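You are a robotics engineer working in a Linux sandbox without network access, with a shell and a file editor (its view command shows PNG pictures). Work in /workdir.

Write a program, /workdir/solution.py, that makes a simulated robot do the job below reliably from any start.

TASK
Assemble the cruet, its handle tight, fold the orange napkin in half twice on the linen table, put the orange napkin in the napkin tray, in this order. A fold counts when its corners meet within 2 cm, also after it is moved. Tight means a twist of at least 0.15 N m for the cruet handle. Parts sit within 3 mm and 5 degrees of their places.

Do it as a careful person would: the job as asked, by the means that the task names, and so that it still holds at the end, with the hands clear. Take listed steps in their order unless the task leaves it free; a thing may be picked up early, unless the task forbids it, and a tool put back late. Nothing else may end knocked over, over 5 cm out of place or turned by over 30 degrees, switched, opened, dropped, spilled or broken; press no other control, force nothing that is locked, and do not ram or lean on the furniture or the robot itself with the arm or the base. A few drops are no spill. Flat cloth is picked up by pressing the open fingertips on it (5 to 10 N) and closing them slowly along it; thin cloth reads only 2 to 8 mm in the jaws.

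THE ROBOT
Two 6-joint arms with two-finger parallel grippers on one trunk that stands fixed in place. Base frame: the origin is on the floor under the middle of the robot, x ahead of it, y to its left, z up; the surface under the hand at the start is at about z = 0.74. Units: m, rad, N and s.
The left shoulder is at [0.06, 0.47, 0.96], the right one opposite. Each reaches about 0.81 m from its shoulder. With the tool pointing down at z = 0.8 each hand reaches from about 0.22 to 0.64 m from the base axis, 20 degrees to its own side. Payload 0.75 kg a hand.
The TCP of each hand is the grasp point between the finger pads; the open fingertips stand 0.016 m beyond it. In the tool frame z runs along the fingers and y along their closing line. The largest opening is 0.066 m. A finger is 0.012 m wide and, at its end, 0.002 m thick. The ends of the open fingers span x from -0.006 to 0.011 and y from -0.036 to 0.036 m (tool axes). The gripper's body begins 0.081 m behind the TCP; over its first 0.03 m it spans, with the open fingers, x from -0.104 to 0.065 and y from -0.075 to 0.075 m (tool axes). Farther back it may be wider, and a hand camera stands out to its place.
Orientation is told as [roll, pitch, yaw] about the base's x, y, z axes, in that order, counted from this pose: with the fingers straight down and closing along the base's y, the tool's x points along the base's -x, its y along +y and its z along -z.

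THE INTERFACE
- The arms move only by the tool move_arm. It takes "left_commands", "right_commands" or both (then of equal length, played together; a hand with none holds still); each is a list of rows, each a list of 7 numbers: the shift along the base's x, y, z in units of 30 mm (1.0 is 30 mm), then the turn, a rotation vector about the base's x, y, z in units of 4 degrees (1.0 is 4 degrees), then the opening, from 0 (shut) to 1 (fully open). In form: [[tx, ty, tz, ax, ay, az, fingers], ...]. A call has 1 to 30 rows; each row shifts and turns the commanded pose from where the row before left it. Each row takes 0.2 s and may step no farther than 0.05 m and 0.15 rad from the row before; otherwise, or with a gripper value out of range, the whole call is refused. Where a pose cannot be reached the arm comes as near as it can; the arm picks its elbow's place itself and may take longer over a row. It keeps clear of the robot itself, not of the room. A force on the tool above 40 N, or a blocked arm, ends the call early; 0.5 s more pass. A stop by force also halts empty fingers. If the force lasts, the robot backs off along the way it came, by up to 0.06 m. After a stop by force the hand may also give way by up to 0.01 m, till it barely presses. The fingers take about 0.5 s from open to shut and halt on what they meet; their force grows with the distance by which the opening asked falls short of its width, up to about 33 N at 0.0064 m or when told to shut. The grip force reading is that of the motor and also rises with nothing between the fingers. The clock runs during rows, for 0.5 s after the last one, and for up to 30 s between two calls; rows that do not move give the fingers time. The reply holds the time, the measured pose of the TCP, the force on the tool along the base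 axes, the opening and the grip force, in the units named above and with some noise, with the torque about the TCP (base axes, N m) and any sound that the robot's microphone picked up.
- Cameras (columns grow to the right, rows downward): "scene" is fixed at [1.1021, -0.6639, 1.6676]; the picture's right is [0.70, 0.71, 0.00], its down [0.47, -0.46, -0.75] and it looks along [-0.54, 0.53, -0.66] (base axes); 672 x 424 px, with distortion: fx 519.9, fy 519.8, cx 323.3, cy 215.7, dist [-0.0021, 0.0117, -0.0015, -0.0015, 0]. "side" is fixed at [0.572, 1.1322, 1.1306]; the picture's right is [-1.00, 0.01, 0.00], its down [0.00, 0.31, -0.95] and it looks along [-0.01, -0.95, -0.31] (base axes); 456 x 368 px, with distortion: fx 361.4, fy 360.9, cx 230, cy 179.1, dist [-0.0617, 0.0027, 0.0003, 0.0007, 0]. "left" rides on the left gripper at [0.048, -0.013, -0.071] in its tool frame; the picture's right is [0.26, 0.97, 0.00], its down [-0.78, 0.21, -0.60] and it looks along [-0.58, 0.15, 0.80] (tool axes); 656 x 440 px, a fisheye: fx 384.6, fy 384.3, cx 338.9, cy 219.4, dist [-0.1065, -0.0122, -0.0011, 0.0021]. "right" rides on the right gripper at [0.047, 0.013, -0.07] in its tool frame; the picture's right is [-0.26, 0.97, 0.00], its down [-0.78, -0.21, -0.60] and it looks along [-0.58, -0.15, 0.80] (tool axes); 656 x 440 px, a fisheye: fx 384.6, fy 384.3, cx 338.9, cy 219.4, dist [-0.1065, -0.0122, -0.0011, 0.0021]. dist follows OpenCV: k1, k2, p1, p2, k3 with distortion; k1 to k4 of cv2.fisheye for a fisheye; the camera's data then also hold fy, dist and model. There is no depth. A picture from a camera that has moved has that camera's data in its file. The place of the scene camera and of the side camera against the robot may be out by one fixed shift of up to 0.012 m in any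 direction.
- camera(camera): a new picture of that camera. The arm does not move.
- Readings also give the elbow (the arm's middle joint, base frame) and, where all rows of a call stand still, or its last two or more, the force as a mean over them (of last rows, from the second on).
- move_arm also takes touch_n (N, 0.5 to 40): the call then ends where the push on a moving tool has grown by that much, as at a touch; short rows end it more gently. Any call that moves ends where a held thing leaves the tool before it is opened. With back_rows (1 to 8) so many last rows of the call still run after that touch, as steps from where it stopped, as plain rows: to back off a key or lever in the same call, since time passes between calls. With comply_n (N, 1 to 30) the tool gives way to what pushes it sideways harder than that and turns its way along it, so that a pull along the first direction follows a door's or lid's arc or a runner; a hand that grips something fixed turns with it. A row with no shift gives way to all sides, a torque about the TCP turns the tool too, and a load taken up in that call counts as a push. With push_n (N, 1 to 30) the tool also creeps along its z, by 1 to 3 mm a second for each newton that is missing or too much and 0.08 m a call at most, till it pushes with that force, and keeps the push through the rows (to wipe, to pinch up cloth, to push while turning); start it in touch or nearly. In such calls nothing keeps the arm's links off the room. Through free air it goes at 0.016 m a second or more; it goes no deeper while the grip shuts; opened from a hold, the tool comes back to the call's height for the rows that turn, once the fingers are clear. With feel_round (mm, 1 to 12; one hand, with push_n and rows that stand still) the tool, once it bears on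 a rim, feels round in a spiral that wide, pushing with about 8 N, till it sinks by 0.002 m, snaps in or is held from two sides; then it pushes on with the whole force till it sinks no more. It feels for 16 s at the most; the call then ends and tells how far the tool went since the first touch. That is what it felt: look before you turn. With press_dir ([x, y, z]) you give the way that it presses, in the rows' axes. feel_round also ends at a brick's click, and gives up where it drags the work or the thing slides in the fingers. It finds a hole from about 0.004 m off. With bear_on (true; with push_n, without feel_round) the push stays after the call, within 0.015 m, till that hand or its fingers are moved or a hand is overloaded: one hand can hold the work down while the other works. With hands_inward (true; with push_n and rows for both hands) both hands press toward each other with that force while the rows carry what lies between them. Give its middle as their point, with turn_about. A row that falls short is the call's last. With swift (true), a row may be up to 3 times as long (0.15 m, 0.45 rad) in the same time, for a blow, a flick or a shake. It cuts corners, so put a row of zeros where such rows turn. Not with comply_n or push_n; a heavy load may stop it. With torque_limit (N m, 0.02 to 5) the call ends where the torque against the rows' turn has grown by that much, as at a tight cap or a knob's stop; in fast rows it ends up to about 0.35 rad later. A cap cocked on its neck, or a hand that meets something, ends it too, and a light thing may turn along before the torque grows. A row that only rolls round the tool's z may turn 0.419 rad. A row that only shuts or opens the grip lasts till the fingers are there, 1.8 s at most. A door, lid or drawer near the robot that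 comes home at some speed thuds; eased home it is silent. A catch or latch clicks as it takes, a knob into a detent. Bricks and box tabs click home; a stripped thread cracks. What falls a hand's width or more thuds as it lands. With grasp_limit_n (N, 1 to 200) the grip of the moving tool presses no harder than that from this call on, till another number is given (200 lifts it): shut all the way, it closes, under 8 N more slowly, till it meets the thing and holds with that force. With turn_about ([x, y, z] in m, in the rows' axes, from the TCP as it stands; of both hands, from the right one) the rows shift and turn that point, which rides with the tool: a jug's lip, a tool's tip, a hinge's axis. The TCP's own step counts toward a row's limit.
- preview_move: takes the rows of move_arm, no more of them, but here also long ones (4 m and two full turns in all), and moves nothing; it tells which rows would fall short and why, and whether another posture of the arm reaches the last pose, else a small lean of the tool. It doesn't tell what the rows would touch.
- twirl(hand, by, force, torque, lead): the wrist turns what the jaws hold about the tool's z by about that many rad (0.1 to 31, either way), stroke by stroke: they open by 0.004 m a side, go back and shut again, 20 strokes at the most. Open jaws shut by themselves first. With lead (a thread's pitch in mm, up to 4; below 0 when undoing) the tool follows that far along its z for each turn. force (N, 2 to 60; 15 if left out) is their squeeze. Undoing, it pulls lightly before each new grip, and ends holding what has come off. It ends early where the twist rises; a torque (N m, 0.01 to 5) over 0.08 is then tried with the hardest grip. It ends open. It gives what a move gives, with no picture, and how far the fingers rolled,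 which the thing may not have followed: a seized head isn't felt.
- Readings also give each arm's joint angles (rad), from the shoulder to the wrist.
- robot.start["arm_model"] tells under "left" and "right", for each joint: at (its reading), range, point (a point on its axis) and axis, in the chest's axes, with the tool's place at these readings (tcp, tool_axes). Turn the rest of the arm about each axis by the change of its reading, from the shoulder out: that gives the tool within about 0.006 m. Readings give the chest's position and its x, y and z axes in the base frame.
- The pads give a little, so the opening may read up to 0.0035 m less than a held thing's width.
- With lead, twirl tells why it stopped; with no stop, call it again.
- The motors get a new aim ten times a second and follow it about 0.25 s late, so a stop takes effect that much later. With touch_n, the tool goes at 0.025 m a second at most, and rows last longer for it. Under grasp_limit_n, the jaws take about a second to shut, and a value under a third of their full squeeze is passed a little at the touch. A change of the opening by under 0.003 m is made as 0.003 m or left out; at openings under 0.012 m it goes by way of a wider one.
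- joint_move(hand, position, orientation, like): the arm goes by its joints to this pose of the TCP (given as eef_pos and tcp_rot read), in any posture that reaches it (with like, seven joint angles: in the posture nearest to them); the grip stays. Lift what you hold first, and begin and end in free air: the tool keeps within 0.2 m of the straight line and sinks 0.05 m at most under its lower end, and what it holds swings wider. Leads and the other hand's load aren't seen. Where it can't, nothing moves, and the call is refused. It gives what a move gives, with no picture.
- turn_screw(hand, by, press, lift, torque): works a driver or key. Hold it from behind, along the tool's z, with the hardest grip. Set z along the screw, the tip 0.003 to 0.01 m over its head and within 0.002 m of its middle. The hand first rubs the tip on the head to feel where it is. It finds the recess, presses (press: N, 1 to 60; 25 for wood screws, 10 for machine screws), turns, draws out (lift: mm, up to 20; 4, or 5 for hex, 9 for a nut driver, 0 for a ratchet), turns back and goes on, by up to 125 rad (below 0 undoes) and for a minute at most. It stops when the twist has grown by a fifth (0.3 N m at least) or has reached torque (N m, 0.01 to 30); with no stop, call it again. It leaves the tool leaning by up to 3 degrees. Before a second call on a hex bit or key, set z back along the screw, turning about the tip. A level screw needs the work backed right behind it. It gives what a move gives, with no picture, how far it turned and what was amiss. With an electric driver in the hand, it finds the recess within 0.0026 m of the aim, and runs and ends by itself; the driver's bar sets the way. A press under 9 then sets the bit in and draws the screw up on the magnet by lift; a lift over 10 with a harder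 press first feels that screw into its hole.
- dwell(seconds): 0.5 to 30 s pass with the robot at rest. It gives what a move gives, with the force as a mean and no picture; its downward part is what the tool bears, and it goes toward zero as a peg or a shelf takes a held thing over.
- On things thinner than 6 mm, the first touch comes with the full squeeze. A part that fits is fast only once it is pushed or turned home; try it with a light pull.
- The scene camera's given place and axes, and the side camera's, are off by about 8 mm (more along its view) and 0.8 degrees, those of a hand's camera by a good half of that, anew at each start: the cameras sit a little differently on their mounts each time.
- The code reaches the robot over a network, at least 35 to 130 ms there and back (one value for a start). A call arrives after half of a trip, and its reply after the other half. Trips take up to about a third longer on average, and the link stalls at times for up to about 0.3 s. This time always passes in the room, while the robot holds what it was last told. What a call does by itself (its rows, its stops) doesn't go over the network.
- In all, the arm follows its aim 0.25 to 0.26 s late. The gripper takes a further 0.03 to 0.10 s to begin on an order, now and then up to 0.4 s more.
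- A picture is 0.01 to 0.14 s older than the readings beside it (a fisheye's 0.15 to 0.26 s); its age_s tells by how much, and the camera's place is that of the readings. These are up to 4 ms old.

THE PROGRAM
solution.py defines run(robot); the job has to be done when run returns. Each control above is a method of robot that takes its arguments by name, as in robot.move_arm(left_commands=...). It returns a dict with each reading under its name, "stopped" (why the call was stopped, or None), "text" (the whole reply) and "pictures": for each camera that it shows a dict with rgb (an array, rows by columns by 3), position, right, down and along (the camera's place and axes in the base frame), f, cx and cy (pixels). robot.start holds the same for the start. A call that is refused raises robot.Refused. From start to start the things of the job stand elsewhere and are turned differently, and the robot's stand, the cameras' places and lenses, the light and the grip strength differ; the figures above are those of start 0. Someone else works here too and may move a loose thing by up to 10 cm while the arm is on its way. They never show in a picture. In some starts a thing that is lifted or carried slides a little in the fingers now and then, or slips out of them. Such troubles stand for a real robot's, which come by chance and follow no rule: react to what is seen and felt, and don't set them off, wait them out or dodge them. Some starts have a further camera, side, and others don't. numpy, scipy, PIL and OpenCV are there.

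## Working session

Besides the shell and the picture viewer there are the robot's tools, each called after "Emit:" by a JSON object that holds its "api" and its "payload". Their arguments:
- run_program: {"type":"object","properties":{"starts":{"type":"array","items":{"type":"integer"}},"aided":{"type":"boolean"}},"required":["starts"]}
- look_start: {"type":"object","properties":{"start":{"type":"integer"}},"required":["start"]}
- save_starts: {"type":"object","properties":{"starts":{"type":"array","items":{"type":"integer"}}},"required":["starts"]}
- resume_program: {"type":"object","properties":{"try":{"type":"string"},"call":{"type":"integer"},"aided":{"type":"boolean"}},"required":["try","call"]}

Start 0 reads:
t: 0.0
left_eef_pos: [0.3515, 0.013, 0.971]
left_tcp_rot: [0.021, 0.014, -0.007]
left_wrist_force: [1.4, -2.3, 1.7]
left_wrist_torque: [0.09, 0.04, 0.0]
left_grip_width: 0.0659
left_grasp_force: 0.0
left_joint angles: [1.002, 0.754, 0.0, 0.707, 0.002, 1.707, 0.995]
left_elbow: [0.194, 0.26, 1.1379]
right_eef_pos: [0.3473, -0.3224, 0.9815]
right_tcp_rot: [-0.01, 0.018, 0.002]
right_wrist_force: [0.2, 0.4, 0.2]
right_wrist_torque: [-0.01, 0.0, 0.0]
right_grip_width: 0.0659
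right_grasp_force: 0.1
right_joint angles: [0.475, -0.068, 0.0, 1.916, 0.0, 1.314, 0.473]
right_elbow: [0.0941, -0.4519, 1.2629]
chest position: [0.0002, 0.0001, 0.9601]
chest axes: [[1.0, -0.0004, 0.0], [0.0004, 1.0, 0.0], [0.0, 0.0, 1.0]]
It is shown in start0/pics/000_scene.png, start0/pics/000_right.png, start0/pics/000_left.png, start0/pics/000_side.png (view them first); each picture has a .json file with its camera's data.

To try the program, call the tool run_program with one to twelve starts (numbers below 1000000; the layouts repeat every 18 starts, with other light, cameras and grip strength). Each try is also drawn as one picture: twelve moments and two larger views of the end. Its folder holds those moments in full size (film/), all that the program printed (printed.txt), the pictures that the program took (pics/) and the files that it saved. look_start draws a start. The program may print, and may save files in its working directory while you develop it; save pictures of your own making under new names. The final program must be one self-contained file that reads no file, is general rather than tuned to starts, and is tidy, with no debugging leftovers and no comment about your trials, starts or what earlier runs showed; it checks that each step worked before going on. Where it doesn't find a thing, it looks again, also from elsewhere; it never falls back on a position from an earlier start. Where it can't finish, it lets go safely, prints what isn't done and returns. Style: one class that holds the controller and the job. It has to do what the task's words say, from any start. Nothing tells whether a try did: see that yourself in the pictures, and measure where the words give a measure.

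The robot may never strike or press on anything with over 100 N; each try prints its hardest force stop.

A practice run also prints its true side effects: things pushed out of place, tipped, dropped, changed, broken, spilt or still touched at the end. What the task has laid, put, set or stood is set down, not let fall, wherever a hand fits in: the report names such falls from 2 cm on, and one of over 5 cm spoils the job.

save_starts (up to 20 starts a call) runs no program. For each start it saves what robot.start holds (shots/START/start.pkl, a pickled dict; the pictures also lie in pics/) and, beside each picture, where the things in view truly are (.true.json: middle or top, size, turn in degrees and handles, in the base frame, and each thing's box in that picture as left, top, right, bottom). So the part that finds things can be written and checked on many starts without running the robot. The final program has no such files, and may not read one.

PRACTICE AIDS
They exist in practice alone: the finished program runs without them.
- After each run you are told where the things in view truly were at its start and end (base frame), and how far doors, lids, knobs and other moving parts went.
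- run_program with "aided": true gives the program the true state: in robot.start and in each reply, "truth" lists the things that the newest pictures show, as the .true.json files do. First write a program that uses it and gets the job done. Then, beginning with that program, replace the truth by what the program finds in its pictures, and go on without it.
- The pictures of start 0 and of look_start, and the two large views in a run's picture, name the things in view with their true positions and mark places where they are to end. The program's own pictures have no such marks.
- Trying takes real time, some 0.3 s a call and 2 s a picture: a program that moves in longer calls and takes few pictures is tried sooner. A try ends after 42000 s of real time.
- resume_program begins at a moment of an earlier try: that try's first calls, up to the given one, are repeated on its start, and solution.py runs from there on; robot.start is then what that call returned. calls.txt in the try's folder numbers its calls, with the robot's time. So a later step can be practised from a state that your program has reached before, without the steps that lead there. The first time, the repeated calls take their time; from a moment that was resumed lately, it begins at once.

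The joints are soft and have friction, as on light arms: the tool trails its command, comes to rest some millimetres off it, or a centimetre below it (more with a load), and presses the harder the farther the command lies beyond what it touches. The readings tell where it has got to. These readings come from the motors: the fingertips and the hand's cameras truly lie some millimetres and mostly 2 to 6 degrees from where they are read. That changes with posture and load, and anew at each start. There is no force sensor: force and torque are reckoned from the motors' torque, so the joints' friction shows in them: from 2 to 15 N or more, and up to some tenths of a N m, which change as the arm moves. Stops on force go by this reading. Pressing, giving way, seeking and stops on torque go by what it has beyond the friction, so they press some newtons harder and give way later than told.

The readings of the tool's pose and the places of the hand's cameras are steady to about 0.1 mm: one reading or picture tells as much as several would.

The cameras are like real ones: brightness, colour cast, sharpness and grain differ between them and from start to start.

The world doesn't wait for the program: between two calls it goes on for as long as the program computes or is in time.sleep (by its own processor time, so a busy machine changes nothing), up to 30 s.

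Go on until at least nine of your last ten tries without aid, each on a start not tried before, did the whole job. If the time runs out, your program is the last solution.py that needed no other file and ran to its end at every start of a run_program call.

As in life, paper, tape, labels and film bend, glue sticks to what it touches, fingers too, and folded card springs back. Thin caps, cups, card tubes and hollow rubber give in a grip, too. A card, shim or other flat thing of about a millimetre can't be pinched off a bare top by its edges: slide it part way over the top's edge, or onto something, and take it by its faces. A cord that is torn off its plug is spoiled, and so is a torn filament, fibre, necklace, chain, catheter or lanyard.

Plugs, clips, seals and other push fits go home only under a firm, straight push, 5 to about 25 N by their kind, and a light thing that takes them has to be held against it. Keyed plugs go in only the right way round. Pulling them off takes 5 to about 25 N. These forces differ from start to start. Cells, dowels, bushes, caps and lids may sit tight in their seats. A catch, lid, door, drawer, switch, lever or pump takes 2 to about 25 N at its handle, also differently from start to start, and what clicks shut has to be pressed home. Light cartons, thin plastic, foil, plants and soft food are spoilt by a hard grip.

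```bash
cd /workdir; ls -laR . | head -50; cat start0/pics/*.json; nproc; free -g; python3 -c "import cv2, numpy, scipy; print(cv2.__version__, numpy.__version__, scipy.__version__)"; pip list 2>/dev/null
```

```text
.:
total 16
drwxr-xr-x  4 agent agent 4096 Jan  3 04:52 .
drwxr-xr-x 22 root  root  4096 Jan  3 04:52 ..
drwxr-xr-x  2 agent agent 4096 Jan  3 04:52 pics
drwxr-xr-x  3 agent agent 4096 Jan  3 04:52 start0

./pics:
total 8
drwxr-xr-x 2 agent agent 4096 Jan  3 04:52 .
drwxr-xr-x 4 agent agent 4096 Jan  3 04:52 ..

./start0:
total 12
drwxr-xr-x 3 agent agent 4096 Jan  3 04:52 .
drwxr-xr-x 4 agent agent 4096 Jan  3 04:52 ..
drwxr-xr-x 2 agent agent 4096 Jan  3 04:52 pics

./start0/pics:
total 1580
drwxr-xr-x 2 agent agent   4096 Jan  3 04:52 .
drwxr-xr-x 3 agent agent   4096 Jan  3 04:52 ..
-rw-r--r-- 1 agent agent    274 Jan  1  1970 000_left.json
-rw-r--r-- 1 agent agent 453946 Jan  1  1970 000_left.png
-rw-r--r-- 1 agent agent    277 Jan  1  1970 000_right.json
-rw-r--r-- 1 agent agent 402507 Jan  1  1970 000_right.png
-rw-r--r-- 1 agent agent    277 Jan  1  1970 000_scene.json
-rw-r--r-- 1 agent agent 449167 Jan  1  1970 000_scene.png
-rw-r--r-- 1 agent agent    270 Jan  1  1970 000_side.json
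-rw-r--r-- 1 agent agent 279588 Jan  1  1970 000_side.png
{"position": [0.3046, -0.0005, 1.0423], "right": [-0.2499, 0.968, 0.025], "down": [0.7849, 0.1873, 0.5906], "along": [0.567, 0.1672, -0.8066], "f": 384.6, "cx": 338.9, "cy": 219.4, "fy": 384.3, "dist": [-0.1065, -0.0122, -0.0011, 0.0021], "model": "fisheye", "age_s": 0.187}{"position": [0.3009, -0.3088, 1.0526], "right": [0.2543, 0.967, -0.0127], "down": [0.7861, -0.199, 0.5852], "along": [0.5634, -0.1588, -0.8108], "f": 384.6, "cx": 338.9, "cy": 219.4, "fy": 384.3, "dist": [-0.1065, -0.0122, -0.0011, 0.0021], "model": "fisheye", "age_s": 0.237}{"position": [1.1021, -0.6639, 1.6676], "right": [0.7021, 0.712, 0.0], "down": [0.4692, -0.4627, -0.7522], "along": [-0.5356, 0.5281, -0.6589], "f": 519.9, "cx": 323.3, "cy": 215.7, "fy": 519.8, "dist": [-0.0021, 0.0117, -0.0015, -0.0015, 0], "model": "radial", "age_s": 0.134}{"position": [0.572, 1.1322, 1.1306], "right": [-1.0, 0.0071, 0.0], "down": [0.0022, 0.3091, -0.951], "along": [-0.0068, -0.951, -0.3091], "f": 361.4, "cx": 230.0, "cy": 179.1, "fy": 360.9, "dist": [-0.0617, 0.0027, 0.0003, 0.0007, 0], "model": "radial", "age_s": 0.115}2
               total        used        free      shared  buff/cache   available
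Mem:               3           0           3           0           0           3
Swap:              0           0           0
4.12.0 2.3.5 1.16.1
```

View /workdir/start0/pics/000_scene.png

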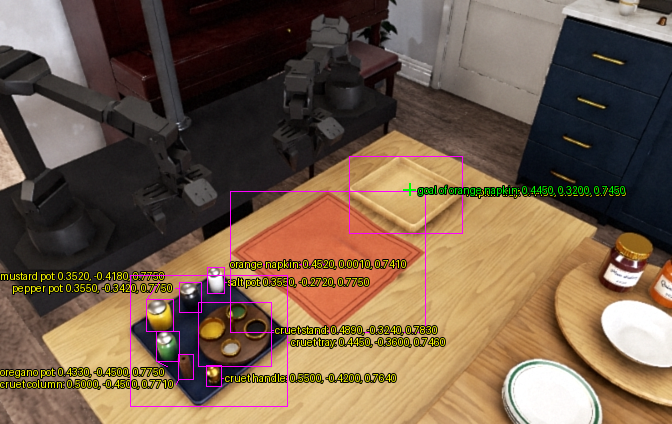

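View /workdir/start0/pics/000_right.png

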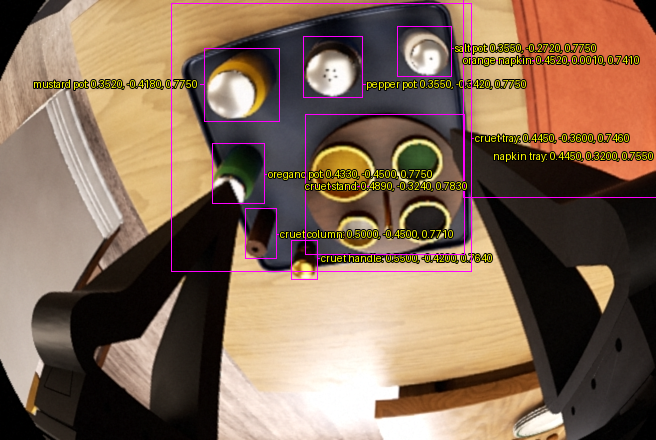

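View /workdir/start0/pics/000_left.png

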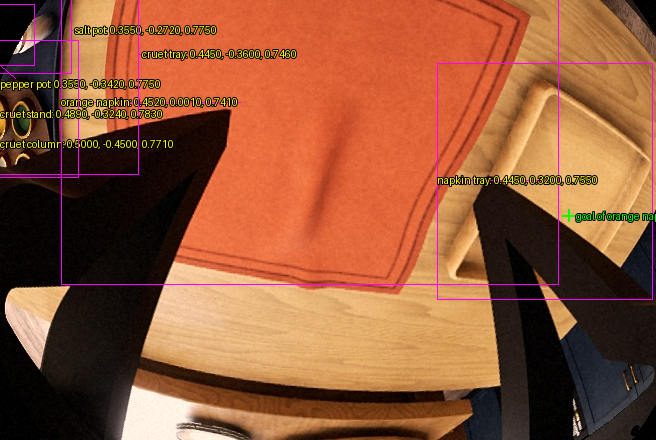

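View /workdir/start0/pics/000_side.png

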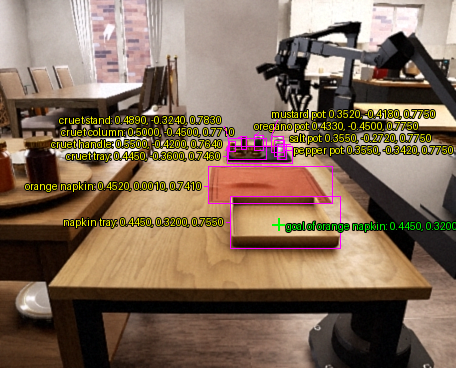

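Emit:
{"api": "save_starts", "payload": {"starts": [0,1,2,3,4,5,6,7,8,9,10,11,12,13,14,15,16,17]}}

```text
shots/0: start.pkl, pics/000_scene.true.json, pics/000_right.true.json, pics/000_left.true.json, pics/000_side.true.json
shots/1: start.pkl, pics/000_scene.true.json, pics/000_right.true.json, pics/000_left.true.json, pics/000_side.true.json
shots/2: start.pkl, pics/000_scene.true.json, pics/000_right.true.json, pics/000_left.true.json, pics/000_side.true.json
shots/3: start.pkl, pics/000_scene.true.json, pics/000_right.true.json, pics/000_left.true.json, pics/000_side.true.json
shots/4: start.pkl, pics/000_scene.true.json, pics/000_right.true.json, pics/000_left.true.json, pics/000_side.true.json
shots/5: start.pkl, pics/000_scene.true.json, pics/000_right.true.json, pics/000_left.true.json, pics/000_side.true.json
shots/6: start.pkl, pics/000_scene.true.json, pics/000_right.true.json, pics/000_left.true.json, pics/000_side.true.json
shots/7: start.pkl, pics/000_scene.true.json, pics/000_right.true.json, pics/000_left.true.json, pics/000_side.true.json
shots/8: start.pkl, pics/000_scene.true.json, pics/000_right.true.json, pics/000_left.true.json, pics/000_side.true.json
shots/9: start.pkl, pics/000_scene.true.json, pics/000_right.true.json, pics/000_left.true.json, pics/000_side.true.json
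shots/10: start.pkl, pics/000_scene.true.json, pics/000_right.true.json, pics/000_left.true.json, pics/000_side.true.json
shots/11: start.pkl, pics/000_scene.true.json, pics/000_right.true.json, pics/000_left.true.json, pics/000_side.true.json
shots/12: start.pkl, pics/000_scene.true.json, pics/000_right.true.json, pics/000_left.true.json, pics/000_side.true.json
shots/13: start.pkl, pics/000_scene.true.json, pics/000_right.true.json, pics/000_left.true.json, pics/000_side.true.json
shots/14: start.pkl, pics/000_scene.true.json, pics/000_right.true.json, pics/000_left.true.json, pics/000_side.true.json
shots/15: start.pkl, pics/000_scene.true.json, pics/000_right.true.json, pics/000_left.true.json, pics/000_side.true.json
shots/16: start.pkl, pics/000_scene.true.json, pics/000_right.true.json, pics/000_left.true.json, pics/000_side.true.json
shots/17: start.pkl, pics/000_scene.true.json, pics/000_right.true.json, pics/000_left.true.json, pics/000_side.true.json
```

```bash
cd /workdir; ls shots/0 shots/0/pics; cat shots/0/pics/000_scene.true.json; echo; python3 -c "
import pickle
d=pickle.load(open('shots/0/start.pkl','rb'))
for k,v in d.items():
    if k=='pictures':
        for c,p in v.items(): print(c,{a:(b if a!='rgb' else b.shape) for a,b in p.items()})
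    else: print(k,':',v)
"
```

```text
shots/0:
pics
start.pkl

shots/0/pics:
000_left.json
000_left.png
000_left.true.json
000_right.json
000_right.png
000_right.true.json
000_scene.json
000_scene.png
000_scene.true.json
000_side.json
000_side.png
000_side.true.json
{"time_s": 0.0, "things": [{"name": "salt pot", "centre": [0.355, -0.272, 0.775], "size": [0.032, 0.032, 0.062], "yaw": -90.0, "tilt": 0, "foot_top_z": [0.744, 0.806], "box": [207, 267, 224, 293]}, {"name": "pepper pot", "centre": [0.355, -0.342, 0.775], "size": [0.042, 0.042, 0.062], "yaw": -90.0, "tilt": 0, "foot_top_z": [0.744, 0.806], "box": [179, 282, 201, 312]}, {"name": "oregano pot", "centre": [0.433, -0.45, 0.775], "size": [0.037, 0.037, 0.062], "yaw": -90.0, "tilt": 0, "foot_top_z": [0.744, 0.806], "box": [156, 331, 179, 361]}, {"name": "mustard pot", "centre": [0.352, -0.418, 0.775], "size": [0.048, 0.048, 0.062], "yaw": -90.0, "tilt": 0, "foot_top_z": [0.744, 0.806], "box": [146, 299, 173, 331]}, {"name": "cruet column", "centre": [0.5, -0.45, 0.771], "size": [0.021, 0.021, 0.055], "yaw": -90.0, "tilt": 0, "foot_top_z": [0.744, 0.799], "box": [178, 354, 193, 379]}, {"name": "cruet handle", "centre": [0.55, -0.42, 0.764], "size": [0.026, 0.026, 0.041], "yaw": -90.0, "tilt": 0, "foot_top_z": [0.744, 0.785], "box": [206, 365, 221, 386]}, {"name": "orange napkin", "centre": [0.452, 0.001, 0.741], "corners": [[0.278, -0.178, 0.741], [0.629, -0.172, 0.741], [0.625, 0.174, 0.741], [0.273, 0.178, 0.741]], "top_z": 0.752, "own_corners": [[0.273, 0.178, 0.741], [0.278, -0.178, 0.741], [0.629, -0.172, 0.741], [0.625, 0.174, 0.741]], "lies_open": 0.98, "box": [230, 191, 425, 332]}, {"name": "linen table", "top": [0.545, -0.02, 0.74], "size": [1.18, 0.68], "yaw": -90.0}, {"name": "napkin tray", "top": [0.445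, 0.32, 0.745], "size": [0.223, 0.223], "yaw": -90.0}, {"name": "cruet tray", "centre": [0.445, -0.36, 0.746], "size": [0.24, 0.26, 0.012], "yaw": -90.0, "tilt": 0, "foot_top_z": [0.74, 0.752], "box": [130, 275, 287, 406]}, {"name": "cruet stand", "centre": [0.489, -0.324, 0.783], "size": [0.154, 0.154, 0.078], "yaw": -90.0, "tilt": 0, "foot_top_z": [0.744, 0.822], "box": [198, 302, 271, 366]}, {"name": "napkin tray", "centre": [0.445, 0.32, 0.755], "size": [0.235, 0.235, 0.03], "yaw": -90.0, "tilt": 0, "foot_top_z": [0.74, 0.77], "box": [349, 156, 462, 233]}]}
stopped : None
text : t: 0.0
left_eef_pos: [0.3515, 0.013, 0.971]
left_tcp_rot: [0.021, 0.014, -0.007]
left_wrist_force: [1.4, -2.3, 1.7]
left_wrist_torque: [0.09, 0.04, 0.0]
left_grip_width: 0.0659
left_grasp_force: 0.0
left_joint angles: [1.002, 0.754, 0.0, 0.707, 0.002, 1.707, 0.995]
left_elbow: [0.194, 0.26, 1.1379]
right_eef_pos: [0.3473, -0.3224, 0.9815]
right_tcp_rot: [-0.01, 0.018, 0.002]
right_wrist_force: [0.2, 0.4, 0.2]
right_wrist_torque: [-0.01, 0.0, 0.0]
right_grip_width: 0.0659
right_grasp_force: 0.1
right_joint angles: [0.475, -0.068, 0.0, 1.916, 0.0, 1.314, 0.473]
right_elbow: [0.0941, -0.4519, 1.2629]
chest position: [0.0002, 0.0001, 0.9601]
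chest axes: [[1.0, -0.0004, 0.0], [0.0004, 1.0, 0.0], [0.0, 0.0, 1.0]]
t : 0.0
left_eef_pos : [0.3515, 0.013, 0.971]
left_tcp_rot : [0.021, 0.014, -0.007]
left_wrist_force : [1.4, -2.3, 1.7]
left_wrist_torque : [0.09, 0.04, 0.0]
left_grip_width : 0.0659
left_grasp_force : 0.0
left_joint angles : [1.002, 0.754, 0.0, 0.707, 0.002, 1.707, 0.995]
left_elbow : [0.194, 0.26, 1.1379]
right_eef_pos : [0.3473, -0.3224, 0.9815]
right_tcp_rot : [-0.01, 0.018, 0.002]
right_wrist_force : [0.2, 0.4, 0.2]
right_wrist_torque : [-0.01, 0.0, 0.0]
right_grip_width : 0.0659
right_grasp_force : 0.1
right_joint angles : [0.475, -0.068, 0.0, 1.916, 0.0, 1.314, 0.473]
right_elbow : [0.0941, -0.4519, 1.2629]
chest position : [0.0002, 0.0001, 0.9601]
chest axes : [[1.0, -0.0004, 0.0], [0.0004, 1.0, 0.0], [0.0, 0.0, 1.0]]
scene {'position': array([ 1.1021, -0.6639,  1.6676]), 'right': array([0.7021, 0.712 , 0.    ]), 'down': array([ 0.4692, -0.4627, -0.7522]), 'along': array([-0.5356,  0.5281, -0.6589]), 'f': 519.9, 'cx': 323.3, 'cy': 215.7, 'fy': 519.8, 'dist': array([-0.0021,  0.0117, -0.0015, -0.0015,  0.    ]), 'model': 'radial', 'age_s': 0.134, 'rgb': (424, 672, 3)}
right {'position': array([ 0.3009, -0.3088,  1.0526]), 'right': array([ 0.2543,  0.967 , -0.0127]), 'down': array([ 0.7861, -0.199 ,  0.5852]), 'along': array([ 0.5634, -0.1588, -0.8108]), 'f': 384.6, 'cx': 338.9, 'cy': 219.4, 'fy': 384.3, 'dist': array([-0.1065, -0.0122, -0.0011,  0.0021]), 'model': 'fisheye', 'age_s': 0.237, 'rgb': (440, 656, 3)}
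left {'position': array([ 3.0460e-01, -5.0000e-04,  1.0423e+00]), 'right': array([-0.2499,  0.968 ,  0.025 ]), 'down': array([0.7849, 0.1873, 0.5906]), 'along': array([ 0.567 ,  0.1672, -0.8066]), 'f': 384.6, 'cx': 338.9, 'cy': 219.4, 'fy': 384.3, 'dist': array([-0.1065, -0.0122, -0.0011,  0.0021]), 'model': 'fisheye', 'age_s': 0.187, 'rgb': (440, 656, 3)}
side {'position': array([0.572 , 1.1322, 1.1306]), 'right': array([-1.    ,  0.0071,  0.    ]), 'down': array([ 0.0022,  0.3091, -0.951 ]), 'along': array([-0.0068, -0.951 , -0.3091]), 'f': 361.4, 'cx': 230.0, 'cy': 179.1, 'fy': 360.9, 'dist': array([-0.0617,  0.0027,  0.0003,  0.0007,  0.    ]), 'model': 'radial', 'age_s': 0.115, 'rgb': (368, 456, 3)}
arm_model : {'left': {'at': [1.00269, 0.75433, 0.0, 0.70633, 0.00122, 1.70676, 0.99554], 'range': [[-3.05433, 3.05433], [-1.81514, 1.22173], [0.0, 0.0], [0.03491, 3.10669], [-3.05433, 3.05433], [-1.8326, 2.19911], [-3.05433, 3.05433]], 'point': [[0.06, 0.47, -0.048], [0.06, 0.47, 0.0], [0.06, 0.47, 0.0], [0.1939, 0.2603, 0.1779], [0.3008, 0.0927, 0.1999], [0.3543, 0.0089, 0.2109], [0.3528, 0.0111, 0.1062]], 'axis': [[0.0, 0.0, -1.0], [0.8429, 0.5381, 0.0], [0.0, 0.0, 0.0], [0.8429, 0.5381, 0.0], [-0.5348, 0.8378, -0.11], [0.843, 0.5379, -0.0013], [0.015, -0.021, 0.9997]], 'slides': [False, False, False, False, False, False, False], 'tcp': [0.3514, 0.0131, 0.0112], 'tool_axes': [[-0.9999, 0.0063, 0.0143], [0.0066, 0.9998, 0.0209], [-0.0142, 0.021, -0.9997]]}, 'right': {'at': [0.47508, -0.06859, 0.0, 1.9169, -0.00017, 1.31476, 0.47264], 'range': [[-3.05433, 3.05433], [-1.81514, 1.22173], [0.0, 0.0], [0.03491, 3.10669], [-3.05433, 3.05433], [-1.8326, 2.19911], [-3.05433, 3.05433]], 'point': [[0.06, -0.47, -0.0481], [0.06, -0.47, 0.0], [0.06, -0.47, 0.0], [0.0945, -0.4522, 0.3034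], [0.2656, -0.3643, 0.2486], [0.3511, -0.3203, 0.2212], [0.3491, -0.3213, 0.1165]], 'axis': [[0.0, 0.0, 1.0], [-0.4574, 0.8893, 0.0], [0.0, 0.0, 0.0], [-0.4574, 0.8893, 0.0], [0.8552, 0.4399, -0.274], [-0.4574, 0.8892, -0.0001], [-0.019, -0.0099, -0.9998]], 'slides': [False, False, False, False, False, False, False], 'tcp': [0.3474, -0.3222, 0.0215], 'tool_axes': [[-0.9998, -0.0015, 0.0182], [-0.0017, 1.0, -0.0099], [-0.0182, -0.0099, -0.9998]]}}
```

```bash
cd /workdir; mkdir -p tmp; cat > mont.py <<'E'
import cv2,numpy as np,sys
def mont(ims,cols,out,scale=1.0,labels=None):
    ims=[cv2.imread(i) if isinstance(i,str) else i for i in ims]
    ims=[cv2.resize(i,None,fx=scale,fy=scale,interpolation=cv2.INTER_AREA if scale<1 else cv2.INTER_CUBIC) for i in ims]
    h=max(i.shape[0] for i in ims); w=max(i.shape[1] for i in ims)
    rows=(len(ims)+cols-1)//cols
    M=np.zeros((rows*h,cols*w,3),np.uint8)
    for k,i in enumerate(ims):
        r,c=divmod(k,cols); M[r*h:r*h+i.shape[0],c*w:c*w+i.shape[1]]=i
        if labels is not None: cv2.putText(M,str(labels[k]),(c*w+4,r*h+16),0,0.55,(0,255,0),2)
    cv2.imwrite(out,M)
E
python3 -c "
from mont import *
for a in range(3):
    mont([f'shots/{i}/pics/000_scene.png' for i in range(a*6,a*6+6)],2,f'tmp/sc{a}.png',1,range(a*6,a*6+6))
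"
python3 - <<'E'
import json,pickle,numpy as np
for s in range(18):
    d=pickle.load(open(f'/workdir/shots/{s}/start.pkl','rb'))
    t=json.load(open(f'/workdir/shots/{s}/pics/000_scene.true.json'))['things']
    print('==',s,list(d['pictures']),d['pictures']['scene']['position'],d['pictures']['scene']['rgb'].shape,d['pictures']['scene']['f'],d['pictures']['right']['f'],d['pictures']['right']['rgb'].shape,d['pictures']['right']['model'],d['left_eef_pos'],d['right_eef_pos'],d['chest position'])
    for x in t:
        print('   ',x['name'],x.get('centre',x.get('top')),x.get('size'),x.get('yaw'),x.get('corners',''),x.get('top_z',''))
E
```

```text
== 0 ['scene', 'right', 'left', 'side'] [ 1.1021 -0.6639  1.6676] (424, 672, 3) 519.9 384.6 (440, 656, 3) fisheye [0.3515, 0.013, 0.971] [0.3473, -0.3224, 0.9815] [0.0002, 0.0001, 0.9601]
    salt pot [0.355, -0.272, 0.775] [0.032, 0.032, 0.062] -90.0  
    pepper pot [0.355, -0.342, 0.775] [0.042, 0.042, 0.062] -90.0  
    oregano pot [0.433, -0.45, 0.775] [0.037, 0.037, 0.062] -90.0  
    mustard pot [0.352, -0.418, 0.775] [0.048, 0.048, 0.062] -90.0  
    cruet column [0.5, -0.45, 0.771] [0.021, 0.021, 0.055] -90.0  
    cruet handle [0.55, -0.42, 0.764] [0.026, 0.026, 0.041] -90.0  
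    orange napkin [0.452, 0.001, 0.741] None None [[0.278, -0.178, 0.741], [0.629, -0.172, 0.741], [0.625, 0.174, 0.741], [0.273, 0.178, 0.741]] 0.752
    linen table [0.545, -0.02, 0.74] [1.18, 0.68] -90.0  
    napkin tray [0.445, 0.32, 0.745] [0.223, 0.223] -90.0  
    cruet tray [0.445, -0.36, 0.746] [0.24, 0.26, 0.012] -90.0  
    cruet stand [0.489, -0.324, 0.783] [0.154, 0.154, 0.078] -90.0  
    napkin tray [0.445, 0.32, 0.755] [0.235, 0.235, 0.03] -90.0  
== 1 ['scene', 'right', 'left', 'side'] [1.489  0.0508 1.4878] (424, 672, 3) 532.1 384.6 (440, 656, 3) fisheye [0.3506, 0.0384, 1.0166] [0.3133, -0.3439, 1.0604] [0.0001, -0.0002, 0.9599]
    salt pot [0.355, -0.272, 0.775] [0.032, 0.032, 0.062] -90.0  
    pepper pot [0.355, -0.342, 0.775] [0.042, 0.042, 0.062] -90.0  
    oregano pot [0.433, -0.45, 0.775] [0.037, 0.037, 0.062] -90.0  
    mustard pot [0.352, -0.418, 0.775] [0.048, 0.048, 0.062] -90.0  
    cruet column [0.5, -0.45, 0.771] [0.021, 0.021, 0.055] -90.0  
    cruet handle [0.55, -0.42, 0.764] [0.026, 0.026, 0.041] -90.0  
    orange napkin [0.421, -0.033, 0.741] None None [[0.582, -0.221, 0.741], [0.609, 0.124, 0.741], [0.259, 0.16, 0.741], [0.232, -0.195, 0.741]] 0.752
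    linen table [0.545, -0.02, 0.74] [1.18, 0.68] -90.0  
    napkin tray [0.445, 0.32, 0.745] [0.223, 0.223] -90.0  
    cruet tray [0.445, -0.36, 0.746] [0.24, 0.26, 0.012] -90.0  
    cruet stand [0.489, -0.324, 0.783] [0.154, 0.154, 0.078] -90.0  
    napkin tray [0.445, 0.32, 0.755] [0.235, 0.235, 0.03] -90.0  
== 2 ['scene', 'right', 'left', 'side'] [ 1.2079 -0.1147  1.8242] (424, 672, 3) 529.9 384.6 (440, 656, 3) fisheye [0.3511, 0.0346, 0.9842] [0.329, -0.2586, 1.0629] [0.0, 0.0, 0.9599]
    salt pot [0.355, -0.272, 0.775] [0.032, 0.032, 0.062] -90.0  
    pepper pot [0.355, -0.342, 0.775] [0.042, 0.042, 0.062] -90.0  
    oregano pot [0.433, -0.45, 0.775] [0.037, 0.037, 0.062] -90.0  
    mustard pot [0.352, -0.418, 0.775] [0.048, 0.048, 0.062] -90.0  
    cruet column [0.5, -0.45, 0.771] [0.021, 0.021, 0.055] -90.0  
    cruet handle [0.55, -0.42, 0.764] [0.026, 0.026, 0.041] -90.0  
    orange napkin [0.46, -0.042, 0.741] None None [[0.283, -0.217, 0.741], [0.634, -0.219, 0.741], [0.637, 0.128, 0.741], [0.285, 0.139, 0.741]] 0.752
    linen table [0.545, -0.02, 0.74] [1.18, 0.68] -90.0  
    napkin tray [0.445, 0.32, 0.745] [0.223, 0.223] -90.0  
    cruet tray [0.445, -0.36, 0.746] [0.24, 0.26, 0.012] -90.0  
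    cruet stand [0.489, -0.324, 0.783] [0.154, 0.154, 0.078] -90.0  
    napkin tray [0.445, 0.32, 0.755] [0.235, 0.235, 0.03] -90.0  
== 3 ['scene', 'right', 'left', 'side'] [ 1.0942 -0.6442  1.6905] (424, 672, 3) 520.7 384.6 (440, 656, 3) fisheye [0.3487, 0.0499, 1.0015] [0.398, -0.3886, 1.0227] [0.0002, -0.0002, 0.9601]
    salt pot [0.355, -0.272, 0.775] [0.032, 0.032, 0.062] -90.0  
    pepper pot [0.355, -0.342, 0.775] [0.042, 0.042, 0.062] -90.0  
    oregano pot [0.433, -0.45, 0.775] [0.037, 0.037, 0.062] -90.0  
    mustard pot [0.352, -0.418, 0.775] [0.048, 0.048, 0.062] -90.0  
    cruet column [0.5, -0.45, 0.771] [0.021, 0.021, 0.055] -90.0  
    cruet handle [0.55, -0.42, 0.764] [0.026, 0.026, 0.041] -90.0  
    orange napkin [0.42, -0.032, 0.741] None None [[0.586, -0.215, 0.741], [0.603, 0.131, 0.741], [0.253, 0.156, 0.741], [0.235, -0.199, 0.741]] 0.752
    linen table [0.545, -0.02, 0.74] [1.18, 0.68] -90.0  
    napkin tray [0.445, 0.32, 0.745] [0.223, 0.223] -90.0  
    cruet tray [0.445, -0.36, 0.746] [0.24, 0.26, 0.012] -90.0  
    cruet stand [0.489, -0.324, 0.783] [0.154, 0.154, 0.078] -90.0  
    napkin tray [0.445, 0.32, 0.755] [0.235, 0.235, 0.03] -90.0  
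== 4 ['scene', 'right', 'left', 'side'] [1.1108 0.6944 1.593 ] (424, 672, 3) 370.4 384.6 (440, 656, 3) fisheye [0.3512, 0.0238, 0.951] [0.3377, -0.323, 0.9903] [0.0, -0.0001, 0.96]
    salt pot [0.355, -0.272, 0.775] [0.032, 0.032, 0.062] -90.0  
    pepper pot [0.355, -0.342, 0.775] [0.042, 0.042, 0.062] -90.0  
    oregano pot [0.433, -0.45, 0.775] [0.037, 0.037, 0.062] -90.0  
    mustard pot [0.352, -0.418, 0.775] [0.048, 0.048, 0.062] -90.0  
    cruet column [0.5, -0.45, 0.771] [0.021, 0.021, 0.055] -90.0  
    cruet handle [0.55, -0.42, 0.764] [0.026, 0.026, 0.041] -90.0  
    orange napkin [0.414, -0.021, 0.741] None None [[0.27, -0.225, 0.741], [0.616, -0.164, 0.741], [0.558, 0.178, 0.741], [0.21, 0.126, 0.741]] 0.751
    linen table [0.545, -0.02, 0.74] [1.18, 0.68] -90.0  
    napkin tray [0.445, 0.32, 0.745] [0.223, 0.223] -90.0  
    cruet tray [0.445, -0.36, 0.746] [0.24, 0.26, 0.012] -90.0  
    cruet stand [0.489, -0.324, 0.783] [0.154, 0.154, 0.078] -90.0  
    napkin tray [0.445, 0.32, 0.755] [0.235, 0.235, 0.03] -90.0  
== 5 ['scene', 'right', 'left', 'side'] [1.1218 0.2164 1.8646] (424, 672, 3) 402.0 384.6 (440, 656, 3) fisheye [0.2862, 0.0369, 1.0777] [0.4152, -0.3301, 1.0375] [-0.0001, 0.0001, 0.9601]
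    salt pot [0.355, -0.272, 0.775] [0.032, 0.032, 0.062] -90.0  
    pepper pot [0.355, -0.342, 0.775] [0.042, 0.042, 0.062] -90.0  
    oregano pot [0.433, -0.45, 0.775] [0.037, 0.037, 0.062] -90.0  
    mustard pot [0.352, -0.418, 0.775] [0.048, 0.048, 0.062] -90.0  
    cruet column [0.5, -0.45, 0.771] [0.021, 0.021, 0.055] -90.0  
    cruet handle [0.55, -0.42, 0.764] [0.026, 0.026, 0.041] -90.0  
    orange napkin [0.481, -0.031, 0.741] None None [[0.313, -0.215, 0.741], [0.664, -0.198, 0.741], [0.648, 0.149, 0.741], [0.296, 0.14, 0.741]] 0.751
    linen table [0.545, -0.02, 0.74] [1.18, 0.68] -90.0  
    napkin tray [0.445, 0.32, 0.745] [0.223, 0.223] -90.0  
    cruet stand [0.489, -0.324, 0.783] [0.154, 0.154, 0.078] -90.0  
    cruet tray [0.445, -0.36, 0.746] [0.24, 0.26, 0.012] -90.0  
== 6 ['scene', 'right', 'left', 'side'] [1.2669 0.0593 1.7736] (424, 672, 3) 513.0 384.6 (440, 656, 3) fisheye [0.3517, 0.0054, 0.9499] [0.4198, -0.3564, 1.0398] [-0.0002, 0.0001, 0.9599]
    salt pot [0.355, -0.272, 0.775] [0.032, 0.032, 0.062] -90.0  
    pepper pot [0.355, -0.342, 0.775] [0.042, 0.042, 0.062] -90.0  
    oregano pot [0.433, -0.45, 0.775] [0.037, 0.037, 0.062] -90.0  
    mustard pot [0.352, -0.418, 0.775] [0.048, 0.048, 0.062] -90.0  
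    cruet column [0.5, -0.45, 0.771] [0.021, 0.021, 0.055] -90.0  
    cruet handle [0.55, -0.42, 0.764] [0.026, 0.026, 0.041] -90.0  
    orange napkin [0.513, -0.011, 0.741] None None [[0.35, -0.2, 0.741], [0.7, -0.173, 0.741], [0.675, 0.173, 0.741], [0.324, 0.155, 0.741]] 0.752
    linen table [0.545, -0.02, 0.74] [1.18, 0.68] -90.0  
    napkin tray [0.445, 0.32, 0.745] [0.223, 0.223] -90.0  
    cruet tray [0.445, -0.36, 0.746] [0.24, 0.26, 0.012] -90.0  
    cruet stand [0.489, -0.324, 0.783] [0.154, 0.154, 0.078] -90.0  
    napkin tray [0.445, 0.32, 0.755] [0.235, 0.235, 0.03] -90.0  
== 7 ['scene', 'right', 'left', 'side'] [1.3519 0.3308 1.604 ] (424, 672, 3) 445.6 384.6 (440, 656, 3) fisheye [0.352, 0.0067, 0.9504] [0.438, -0.3506, 1.0397] [0.0, 0.0001, 0.9602]
    salt pot [0.355, -0.272, 0.775] [0.032, 0.032, 0.062] -90.0  
    pepper pot [0.355, -0.342, 0.775] [0.042, 0.042, 0.062] -90.0  
    oregano pot [0.433, -0.45, 0.775] [0.037, 0.037, 0.062] -90.0  
    mustard pot [0.352, -0.418, 0.775] [0.048, 0.048, 0.062] -90.0  
    cruet column [0.5, -0.45, 0.771] [0.021, 0.021, 0.055] -90.0  
    cruet handle [0.55, -0.42, 0.764] [0.026, 0.026, 0.041] -90.0  
    orange napkin [0.495, 0.005, 0.741] None None [[0.665, -0.175, 0.741], [0.675, 0.172, 0.741], [0.323, 0.189, 0.741], [0.314, -0.167, 0.741]] 0.751
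    linen table [0.545, -0.02, 0.74] [1.18, 0.68] -90.0  
    napkin tray [0.445, 0.32, 0.745] [0.223, 0.223] -90.0  
    cruet stand [0.489, -0.324, 0.783] [0.154, 0.154, 0.078] -90.0  
    cruet tray [0.445, -0.36, 0.746] [0.24, 0.26, 0.012] -90.0  
    napkin tray [0.445, 0.32, 0.755] [0.235, 0.235, 0.03] -90.0  
== 8 ['scene', 'right', 'left', 'side'] [1.2057 0.2852 1.7786] (424, 672, 3) 401.2 384.6 (440, 656, 3) fisheye [0.3517, -0.0099, 0.9499] [0.4103, -0.4335, 1.0547] [-0.0001, 0.0001, 0.9599]
    salt pot [0.355, -0.272, 0.775] [0.032, 0.032, 0.062] -90.0  
    pepper pot [0.355, -0.342, 0.775] [0.042, 0.042, 0.062] -90.0  
    oregano pot [0.433, -0.45, 0.775] [0.037, 0.037, 0.062] -90.0  
    mustard pot [0.352, -0.418, 0.775] [0.048, 0.048, 0.062] -90.0  
    cruet column [0.5, -0.45, 0.771] [0.021, 0.021, 0.055] -90.0  
    cruet handle [0.55, -0.42, 0.764] [0.026, 0.026, 0.041] -90.0  
    orange napkin [0.472, -0.046, 0.741] None None [[0.296, -0.222, 0.741], [0.647, -0.221, 0.741], [0.647, 0.125, 0.741], [0.296, 0.134, 0.741]] 0.752
    linen table [0.545, -0.02, 0.74] [1.18, 0.68] -90.0  
    napkin tray [0.445, 0.32, 0.745] [0.223, 0.223] -90.0  
    cruet tray [0.445, -0.36, 0.746] [0.24, 0.26, 0.012] -90.0  
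    cruet stand [0.489, -0.324, 0.783] [0.154, 0.154, 0.078] -90.0  
    napkin tray [0.445, 0.32, 0.755] [0.235, 0.235, 0.03] -90.0  
== 9 ['scene', 'right', 'left', 'side'] [ 1.4096 -0.0154  1.6159] (424, 672, 3) 534.2 384.6 (440, 656, 3) fisheye [0.3506, 0.0325, 0.9971] [0.4144, -0.4251, 1.0557] [0.0002, 0.0001, 0.9599]
    salt pot [0.355, -0.272, 0.775] [0.032, 0.032, 0.062] -90.0  
    pepper pot [0.355, -0.342, 0.775] [0.042, 0.042, 0.062] -90.0  
    oregano pot [0.433, -0.45, 0.775] [0.037, 0.037, 0.062] -90.0  
    mustard pot [0.352, -0.418, 0.775] [0.048, 0.048, 0.062] -90.0  
    cruet column [0.5, -0.45, 0.771] [0.021, 0.021, 0.055] -90.0  
    cruet handle [0.55, -0.42, 0.764] [0.026, 0.026, 0.041] -90.0  
    orange napkin [0.502, -0.036, 0.741] None None [[0.338, -0.223, 0.741], [0.688, -0.2, 0.741], [0.666, 0.146, 0.741], [0.314, 0.132, 0.741]] 0.752
    linen table [0.545, -0.02, 0.74] [1.18, 0.68] -90.0  
    napkin tray [0.445, 0.32, 0.745] [0.223, 0.223] -90.0  
    cruet tray [0.445, -0.36, 0.746] [0.24, 0.26, 0.012] -90.0  
    cruet stand [0.489, -0.324, 0.783] [0.154, 0.154, 0.078] -90.0  
    napkin tray [0.445, 0.32, 0.755] [0.235, 0.235, 0.03] -90.0  
== 10 ['scene', 'right', 'left', 'side'] [1.3439 0.4267 1.5569] (424, 672, 3) 426.9 384.6 (440, 656, 3) fisheye [0.348, 0.0579, 1.0047] [0.3281, -0.2591, 1.0637] [-0.0, 0.0, 0.9601]
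    salt pot [0.355, -0.272, 0.775] [0.032, 0.032, 0.062] -90.0  
    pepper pot [0.355, -0.342, 0.775] [0.042, 0.042, 0.062] -90.0  
    oregano pot [0.433, -0.45, 0.775] [0.037, 0.037, 0.062] -90.0  
    mustard pot [0.352, -0.418, 0.775] [0.048, 0.048, 0.062] -90.0  
    cruet column [0.5, -0.45, 0.771] [0.021, 0.021, 0.055] -90.0  
    cruet handle [0.55, -0.42, 0.764] [0.026, 0.026, 0.041] -90.0  
    orange napkin [0.39, -0.033, 0.741] None None [[0.557, -0.216, 0.741], [0.573, 0.13, 0.741], [0.222, 0.154, 0.741], [0.206, -0.201, 0.741]] 0.752
    linen table [0.545, -0.02, 0.74] [1.18, 0.68] -90.0  
    napkin tray [0.445, 0.32, 0.745] [0.223, 0.223] -90.0  
    cruet tray [0.445, -0.36, 0.746] [0.24, 0.26, 0.012] -90.0  
    cruet stand [0.489, -0.324, 0.783] [0.154, 0.154, 0.078] -90.0  
    napkin tray [0.445, 0.32, 0.755] [0.235, 0.235, 0.03] -90.0  
== 11 ['scene', 'right', 'left', 'side'] [1.4059 0.9991 2.2888] (424, 672, 3) 581.5 384.6 (440, 656, 3) fisheye [0.3511, 0.0174, 0.9507] [0.3778, -0.3934, 0.9892] [-0.0, 0.0, 0.96]
    salt pot [0.405, -0.272, 0.775] [0.032, 0.032, 0.062] -90.0  
    pepper pot [0.405, -0.342, 0.775] [0.042, 0.042, 0.062] -90.0  
    oregano pot [0.483, -0.45, 0.775] [0.037, 0.037, 0.062] -90.0  
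    mustard pot [0.402, -0.418, 0.775] [0.048, 0.048, 0.062] -90.0  
    cruet column [0.55, -0.45, 0.771] [0.021, 0.021, 0.055] -90.0  
    cruet handle [0.6, -0.42, 0.764] [0.026, 0.026, 0.041] -90.0  
    orange napkin [0.471, -0.011, 0.741] None None [[0.63, -0.201, 0.741], [0.661, 0.145, 0.741], [0.311, 0.183, 0.741], [0.28, -0.171, 0.741]] 0.752
    linen table [0.595, -0.02, 0.74] [1.18, 0.68] -90.0  
    napkin tray [0.495, 0.32, 0.745] [0.223, 0.223] -90.0  
    cruet tray [0.495, -0.36, 0.746] [0.24, 0.26, 0.012] -90.0  
    cruet stand [0.539, -0.324, 0.783] [0.154, 0.154, 0.078] -90.0  
    napkin tray [0.495, 0.32, 0.755] [0.235, 0.235, 0.03] -90.0  
== 12 ['scene', 'right', 'left', 'side'] [1.477  0.6933 1.8086] (424, 672, 3) 536.7 384.6 (440, 656, 3) fisheye [0.3513, 0.0159, 0.9512] [0.3773, -0.3025, 1.0051] [0.0001, -0.0, 0.96]
    salt pot [0.355, -0.272, 0.775] [0.032, 0.032, 0.062] -90.0  
    pepper pot [0.355, -0.342, 0.775] [0.042, 0.042, 0.062] -90.0  
    oregano pot [0.433, -0.45, 0.775] [0.037, 0.037, 0.062] -90.0  
    mustard pot [0.352, -0.418, 0.775] [0.048, 0.048, 0.062] -90.0  
    cruet column [0.5, -0.45, 0.771] [0.021, 0.021, 0.055] -90.0  
    cruet handle [0.55, -0.42, 0.764] [0.026, 0.026, 0.041] -90.0  
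    orange napkin [0.491, -0.001, 0.741] None None [[0.658, -0.184, 0.741], [0.674, 0.162, 0.741], [0.323, 0.186, 0.741], [0.307, -0.169, 0.741]] 0.752
    linen table [0.545, -0.02, 0.74] [1.18, 0.68] -90.0  
    napkin tray [0.445, 0.32, 0.745] [0.223, 0.223] -90.0  
    cruet tray [0.445, -0.36, 0.746] [0.24, 0.26, 0.012] -90.0  
    cruet stand [0.489, -0.324, 0.783] [0.154, 0.154, 0.078] -90.0  
    napkin tray [0.445, 0.32, 0.755] [0.235, 0.235, 0.03] -90.0  
== 13 ['scene', 'right', 'left', 'side'] [1.2022 0.3148 1.7705] (424, 672, 3) 405.2 384.6 (440, 656, 3) fisheye [0.3523, 0.0192, 0.9813] [0.3373, -0.332, 1.0389] [0.0001, -0.0, 0.96]
    salt pot [0.355, -0.272, 0.775] [0.032, 0.032, 0.062] -90.0  
    pepper pot [0.355, -0.342, 0.775] [0.042, 0.042, 0.062] -90.0  
    oregano pot [0.433, -0.45, 0.775] [0.037, 0.037, 0.062] -90.0  
    mustard pot [0.352, -0.418, 0.775] [0.048, 0.048, 0.062] -90.0  
    cruet column [0.5, -0.45, 0.771] [0.021, 0.021, 0.055] -90.0  
    cruet handle [0.55, -0.42, 0.764] [0.026, 0.026, 0.041] -90.0  
    orange napkin [0.399, -0.019, 0.741] None None [[0.252, -0.22, 0.741], [0.599, -0.165, 0.741], [0.546, 0.177, 0.741], [0.197, 0.131, 0.741]] 0.751
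    linen table [0.545, -0.02, 0.74] [1.18, 0.68] -90.0  
    napkin tray [0.445, 0.32, 0.745] [0.223, 0.223] -90.0  
    cruet tray [0.445, -0.36, 0.746] [0.24, 0.26, 0.012] -90.0  
    cruet stand [0.489, -0.324, 0.783] [0.154, 0.154, 0.078] -90.0  
    napkin tray [0.445, 0.32, 0.755] [0.235, 0.235, 0.03] -90.0  
== 14 ['scene', 'right', 'left', 'side'] [1.344  0.1785 1.6721] (424, 672, 3) 479.4 384.6 (440, 656, 3) fisheye [0.3511, 0.0349, 0.9938] [0.4397, -0.3427, 1.0468] [0.0, -0.0001, 0.9601]
    salt pot [0.355, -0.272, 0.775] [0.032, 0.032, 0.062] -90.0  
    pepper pot [0.355, -0.342, 0.775] [0.042, 0.042, 0.062] -90.0  
    oregano pot [0.433, -0.45, 0.775] [0.037, 0.037, 0.062] -90.0  
    mustard pot [0.352, -0.418, 0.775] [0.048, 0.048, 0.062] -90.0  
    cruet column [0.5, -0.45, 0.771] [0.021, 0.021, 0.055] -90.0  
    cruet handle [0.55, -0.42, 0.764] [0.026, 0.026, 0.041] -90.0  
    orange napkin [0.408, -0.038, 0.741] None None [[0.573, -0.222, 0.741], [0.592, 0.124, 0.741], [0.241, 0.151, 0.741], [0.223, -0.205, 0.741]] 0.752
    linen table [0.545, -0.02, 0.74] [1.18, 0.68] -90.0  
    napkin tray [0.445, 0.32, 0.745] [0.223, 0.223] -90.0  
    cruet stand [0.489, -0.324, 0.783] [0.154, 0.154, 0.078] -90.0  
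    cruet tray [0.445, -0.36, 0.746] [0.24, 0.26, 0.012] -90.0  
    napkin tray [0.445, 0.32, 0.755] [0.235, 0.235, 0.03] -90.0  
== 15 ['scene', 'right', 'left', 'side'] [ 1.4228 -0.0211  1.5977] (424, 672, 3) 531.1 384.6 (440, 656, 3) fisheye [0.2869, 0.0364, 1.0494] [0.401, -0.336, 1.0354] [-0.0, 0.0002, 0.9602]
    salt pot [0.355, -0.272, 0.775] [0.032, 0.032, 0.062] -90.0  
    pepper pot [0.355, -0.342, 0.775] [0.042, 0.042, 0.062] -90.0  
    oregano pot [0.433, -0.45, 0.775] [0.037, 0.037, 0.062] -90.0  
    mustard pot [0.352, -0.418, 0.775] [0.048, 0.048, 0.062] -90.0  
    cruet column [0.5, -0.45, 0.771] [0.021, 0.021, 0.055] -90.0  
    cruet handle [0.55, -0.42, 0.764] [0.026, 0.026, 0.041] -90.0  
    orange napkin [0.427, -0.006, 0.741] None None [[0.259, -0.19, 0.741], [0.61, -0.173, 0.741], [0.594, 0.173, 0.741], [0.242, 0.166, 0.741]] 0.752
    linen table [0.545, -0.02, 0.74] [1.18, 0.68] -90.0  
    napkin tray [0.445, 0.32, 0.745] [0.223, 0.223] -90.0  
    cruet tray [0.445, -0.36, 0.746] [0.24, 0.26, 0.012] -90.0  
    cruet stand [0.489, -0.324, 0.783] [0.154, 0.154, 0.078] -90.0  
    napkin tray [0.445, 0.32, 0.755] [0.235, 0.235, 0.03] -90.0  
== 16 ['scene', 'right', 'left', 'side'] [ 1.1708 -0.0852  1.8562] (424, 672, 3) 538.1 384.6 (440, 656, 3) fisheye [0.3506, 0.0317, 0.9513] [0.4151, -0.36, 1.0546] [0.0001, -0.0, 0.9601]
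    salt pot [0.355, -0.272, 0.775] [0.032, 0.032, 0.062] -90.0  
    pepper pot [0.355, -0.342, 0.775] [0.042, 0.042, 0.062] -90.0  
    oregano pot [0.433, -0.45, 0.775] [0.037, 0.037, 0.062] -90.0  
    mustard pot [0.352, -0.418, 0.775] [0.048, 0.048, 0.062] -90.0  
    cruet column [0.5, -0.45, 0.771] [0.021, 0.021, 0.055] -90.0  
    cruet handle [0.55, -0.42, 0.764] [0.026, 0.026, 0.041] -90.0  
    orange napkin [0.471, -0.002, 0.741] None None [[0.304, -0.187, 0.741], [0.654, -0.169, 0.741], [0.638, 0.178, 0.741], [0.286, 0.169, 0.741]] 0.752
    linen table [0.545, -0.02, 0.74] [1.18, 0.68] -90.0  
    napkin tray [0.445, 0.32, 0.745] [0.223, 0.223] -90.0  
    cruet tray [0.445, -0.36, 0.746] [0.24, 0.26, 0.012] -90.0  
    cruet stand [0.489, -0.324, 0.783] [0.154, 0.154, 0.078] -90.0  
    napkin tray [0.445, 0.32, 0.755] [0.235, 0.235, 0.03] -90.0  
== 17 ['scene', 'right', 'left', 'side'] [1.3388 0.0257 1.7021] (424, 672, 3) 549.4 384.6 (440, 656, 3) fisheye [0.3505, 0.0322, 0.9504] [0.3332, -0.3263, 1.0391] [0.0001, -0.0, 0.9601]
    salt pot [0.355, -0.272, 0.775] [0.032, 0.032, 0.062] -90.0  
    pepper pot [0.355, -0.342, 0.775] [0.042, 0.042, 0.062] -90.0  
    oregano pot [0.433, -0.45, 0.775] [0.037, 0.037, 0.062] -90.0  
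    mustard pot [0.352, -0.418, 0.775] [0.048, 0.048, 0.062] -90.0  
    cruet column [0.5, -0.45, 0.771] [0.021, 0.021, 0.055] -90.0  
    cruet handle [0.55, -0.42, 0.764] [0.026, 0.026, 0.041] -90.0  
    orange napkin [0.454, -0.043, 0.741] None None [[0.623, -0.224, 0.741], [0.635, 0.123, 0.741], [0.283, 0.142, 0.741], [0.272, -0.214, 0.741]] 0.752
    linen table [0.545, -0.02, 0.74] [1.18, 0.68] -90.0  
    napkin tray [0.445, 0.32, 0.745] [0.223, 0.223] -90.0  
    cruet tray [0.445, -0.36, 0.746] [0.24, 0.26, 0.012] -90.0  
    cruet stand [0.489, -0.324, 0.783] [0.154, 0.154, 0.078] -90.0  
    napkin tray [0.445, 0.32, 0.755] [0.235, 0.235, 0.03] -90.0  
```

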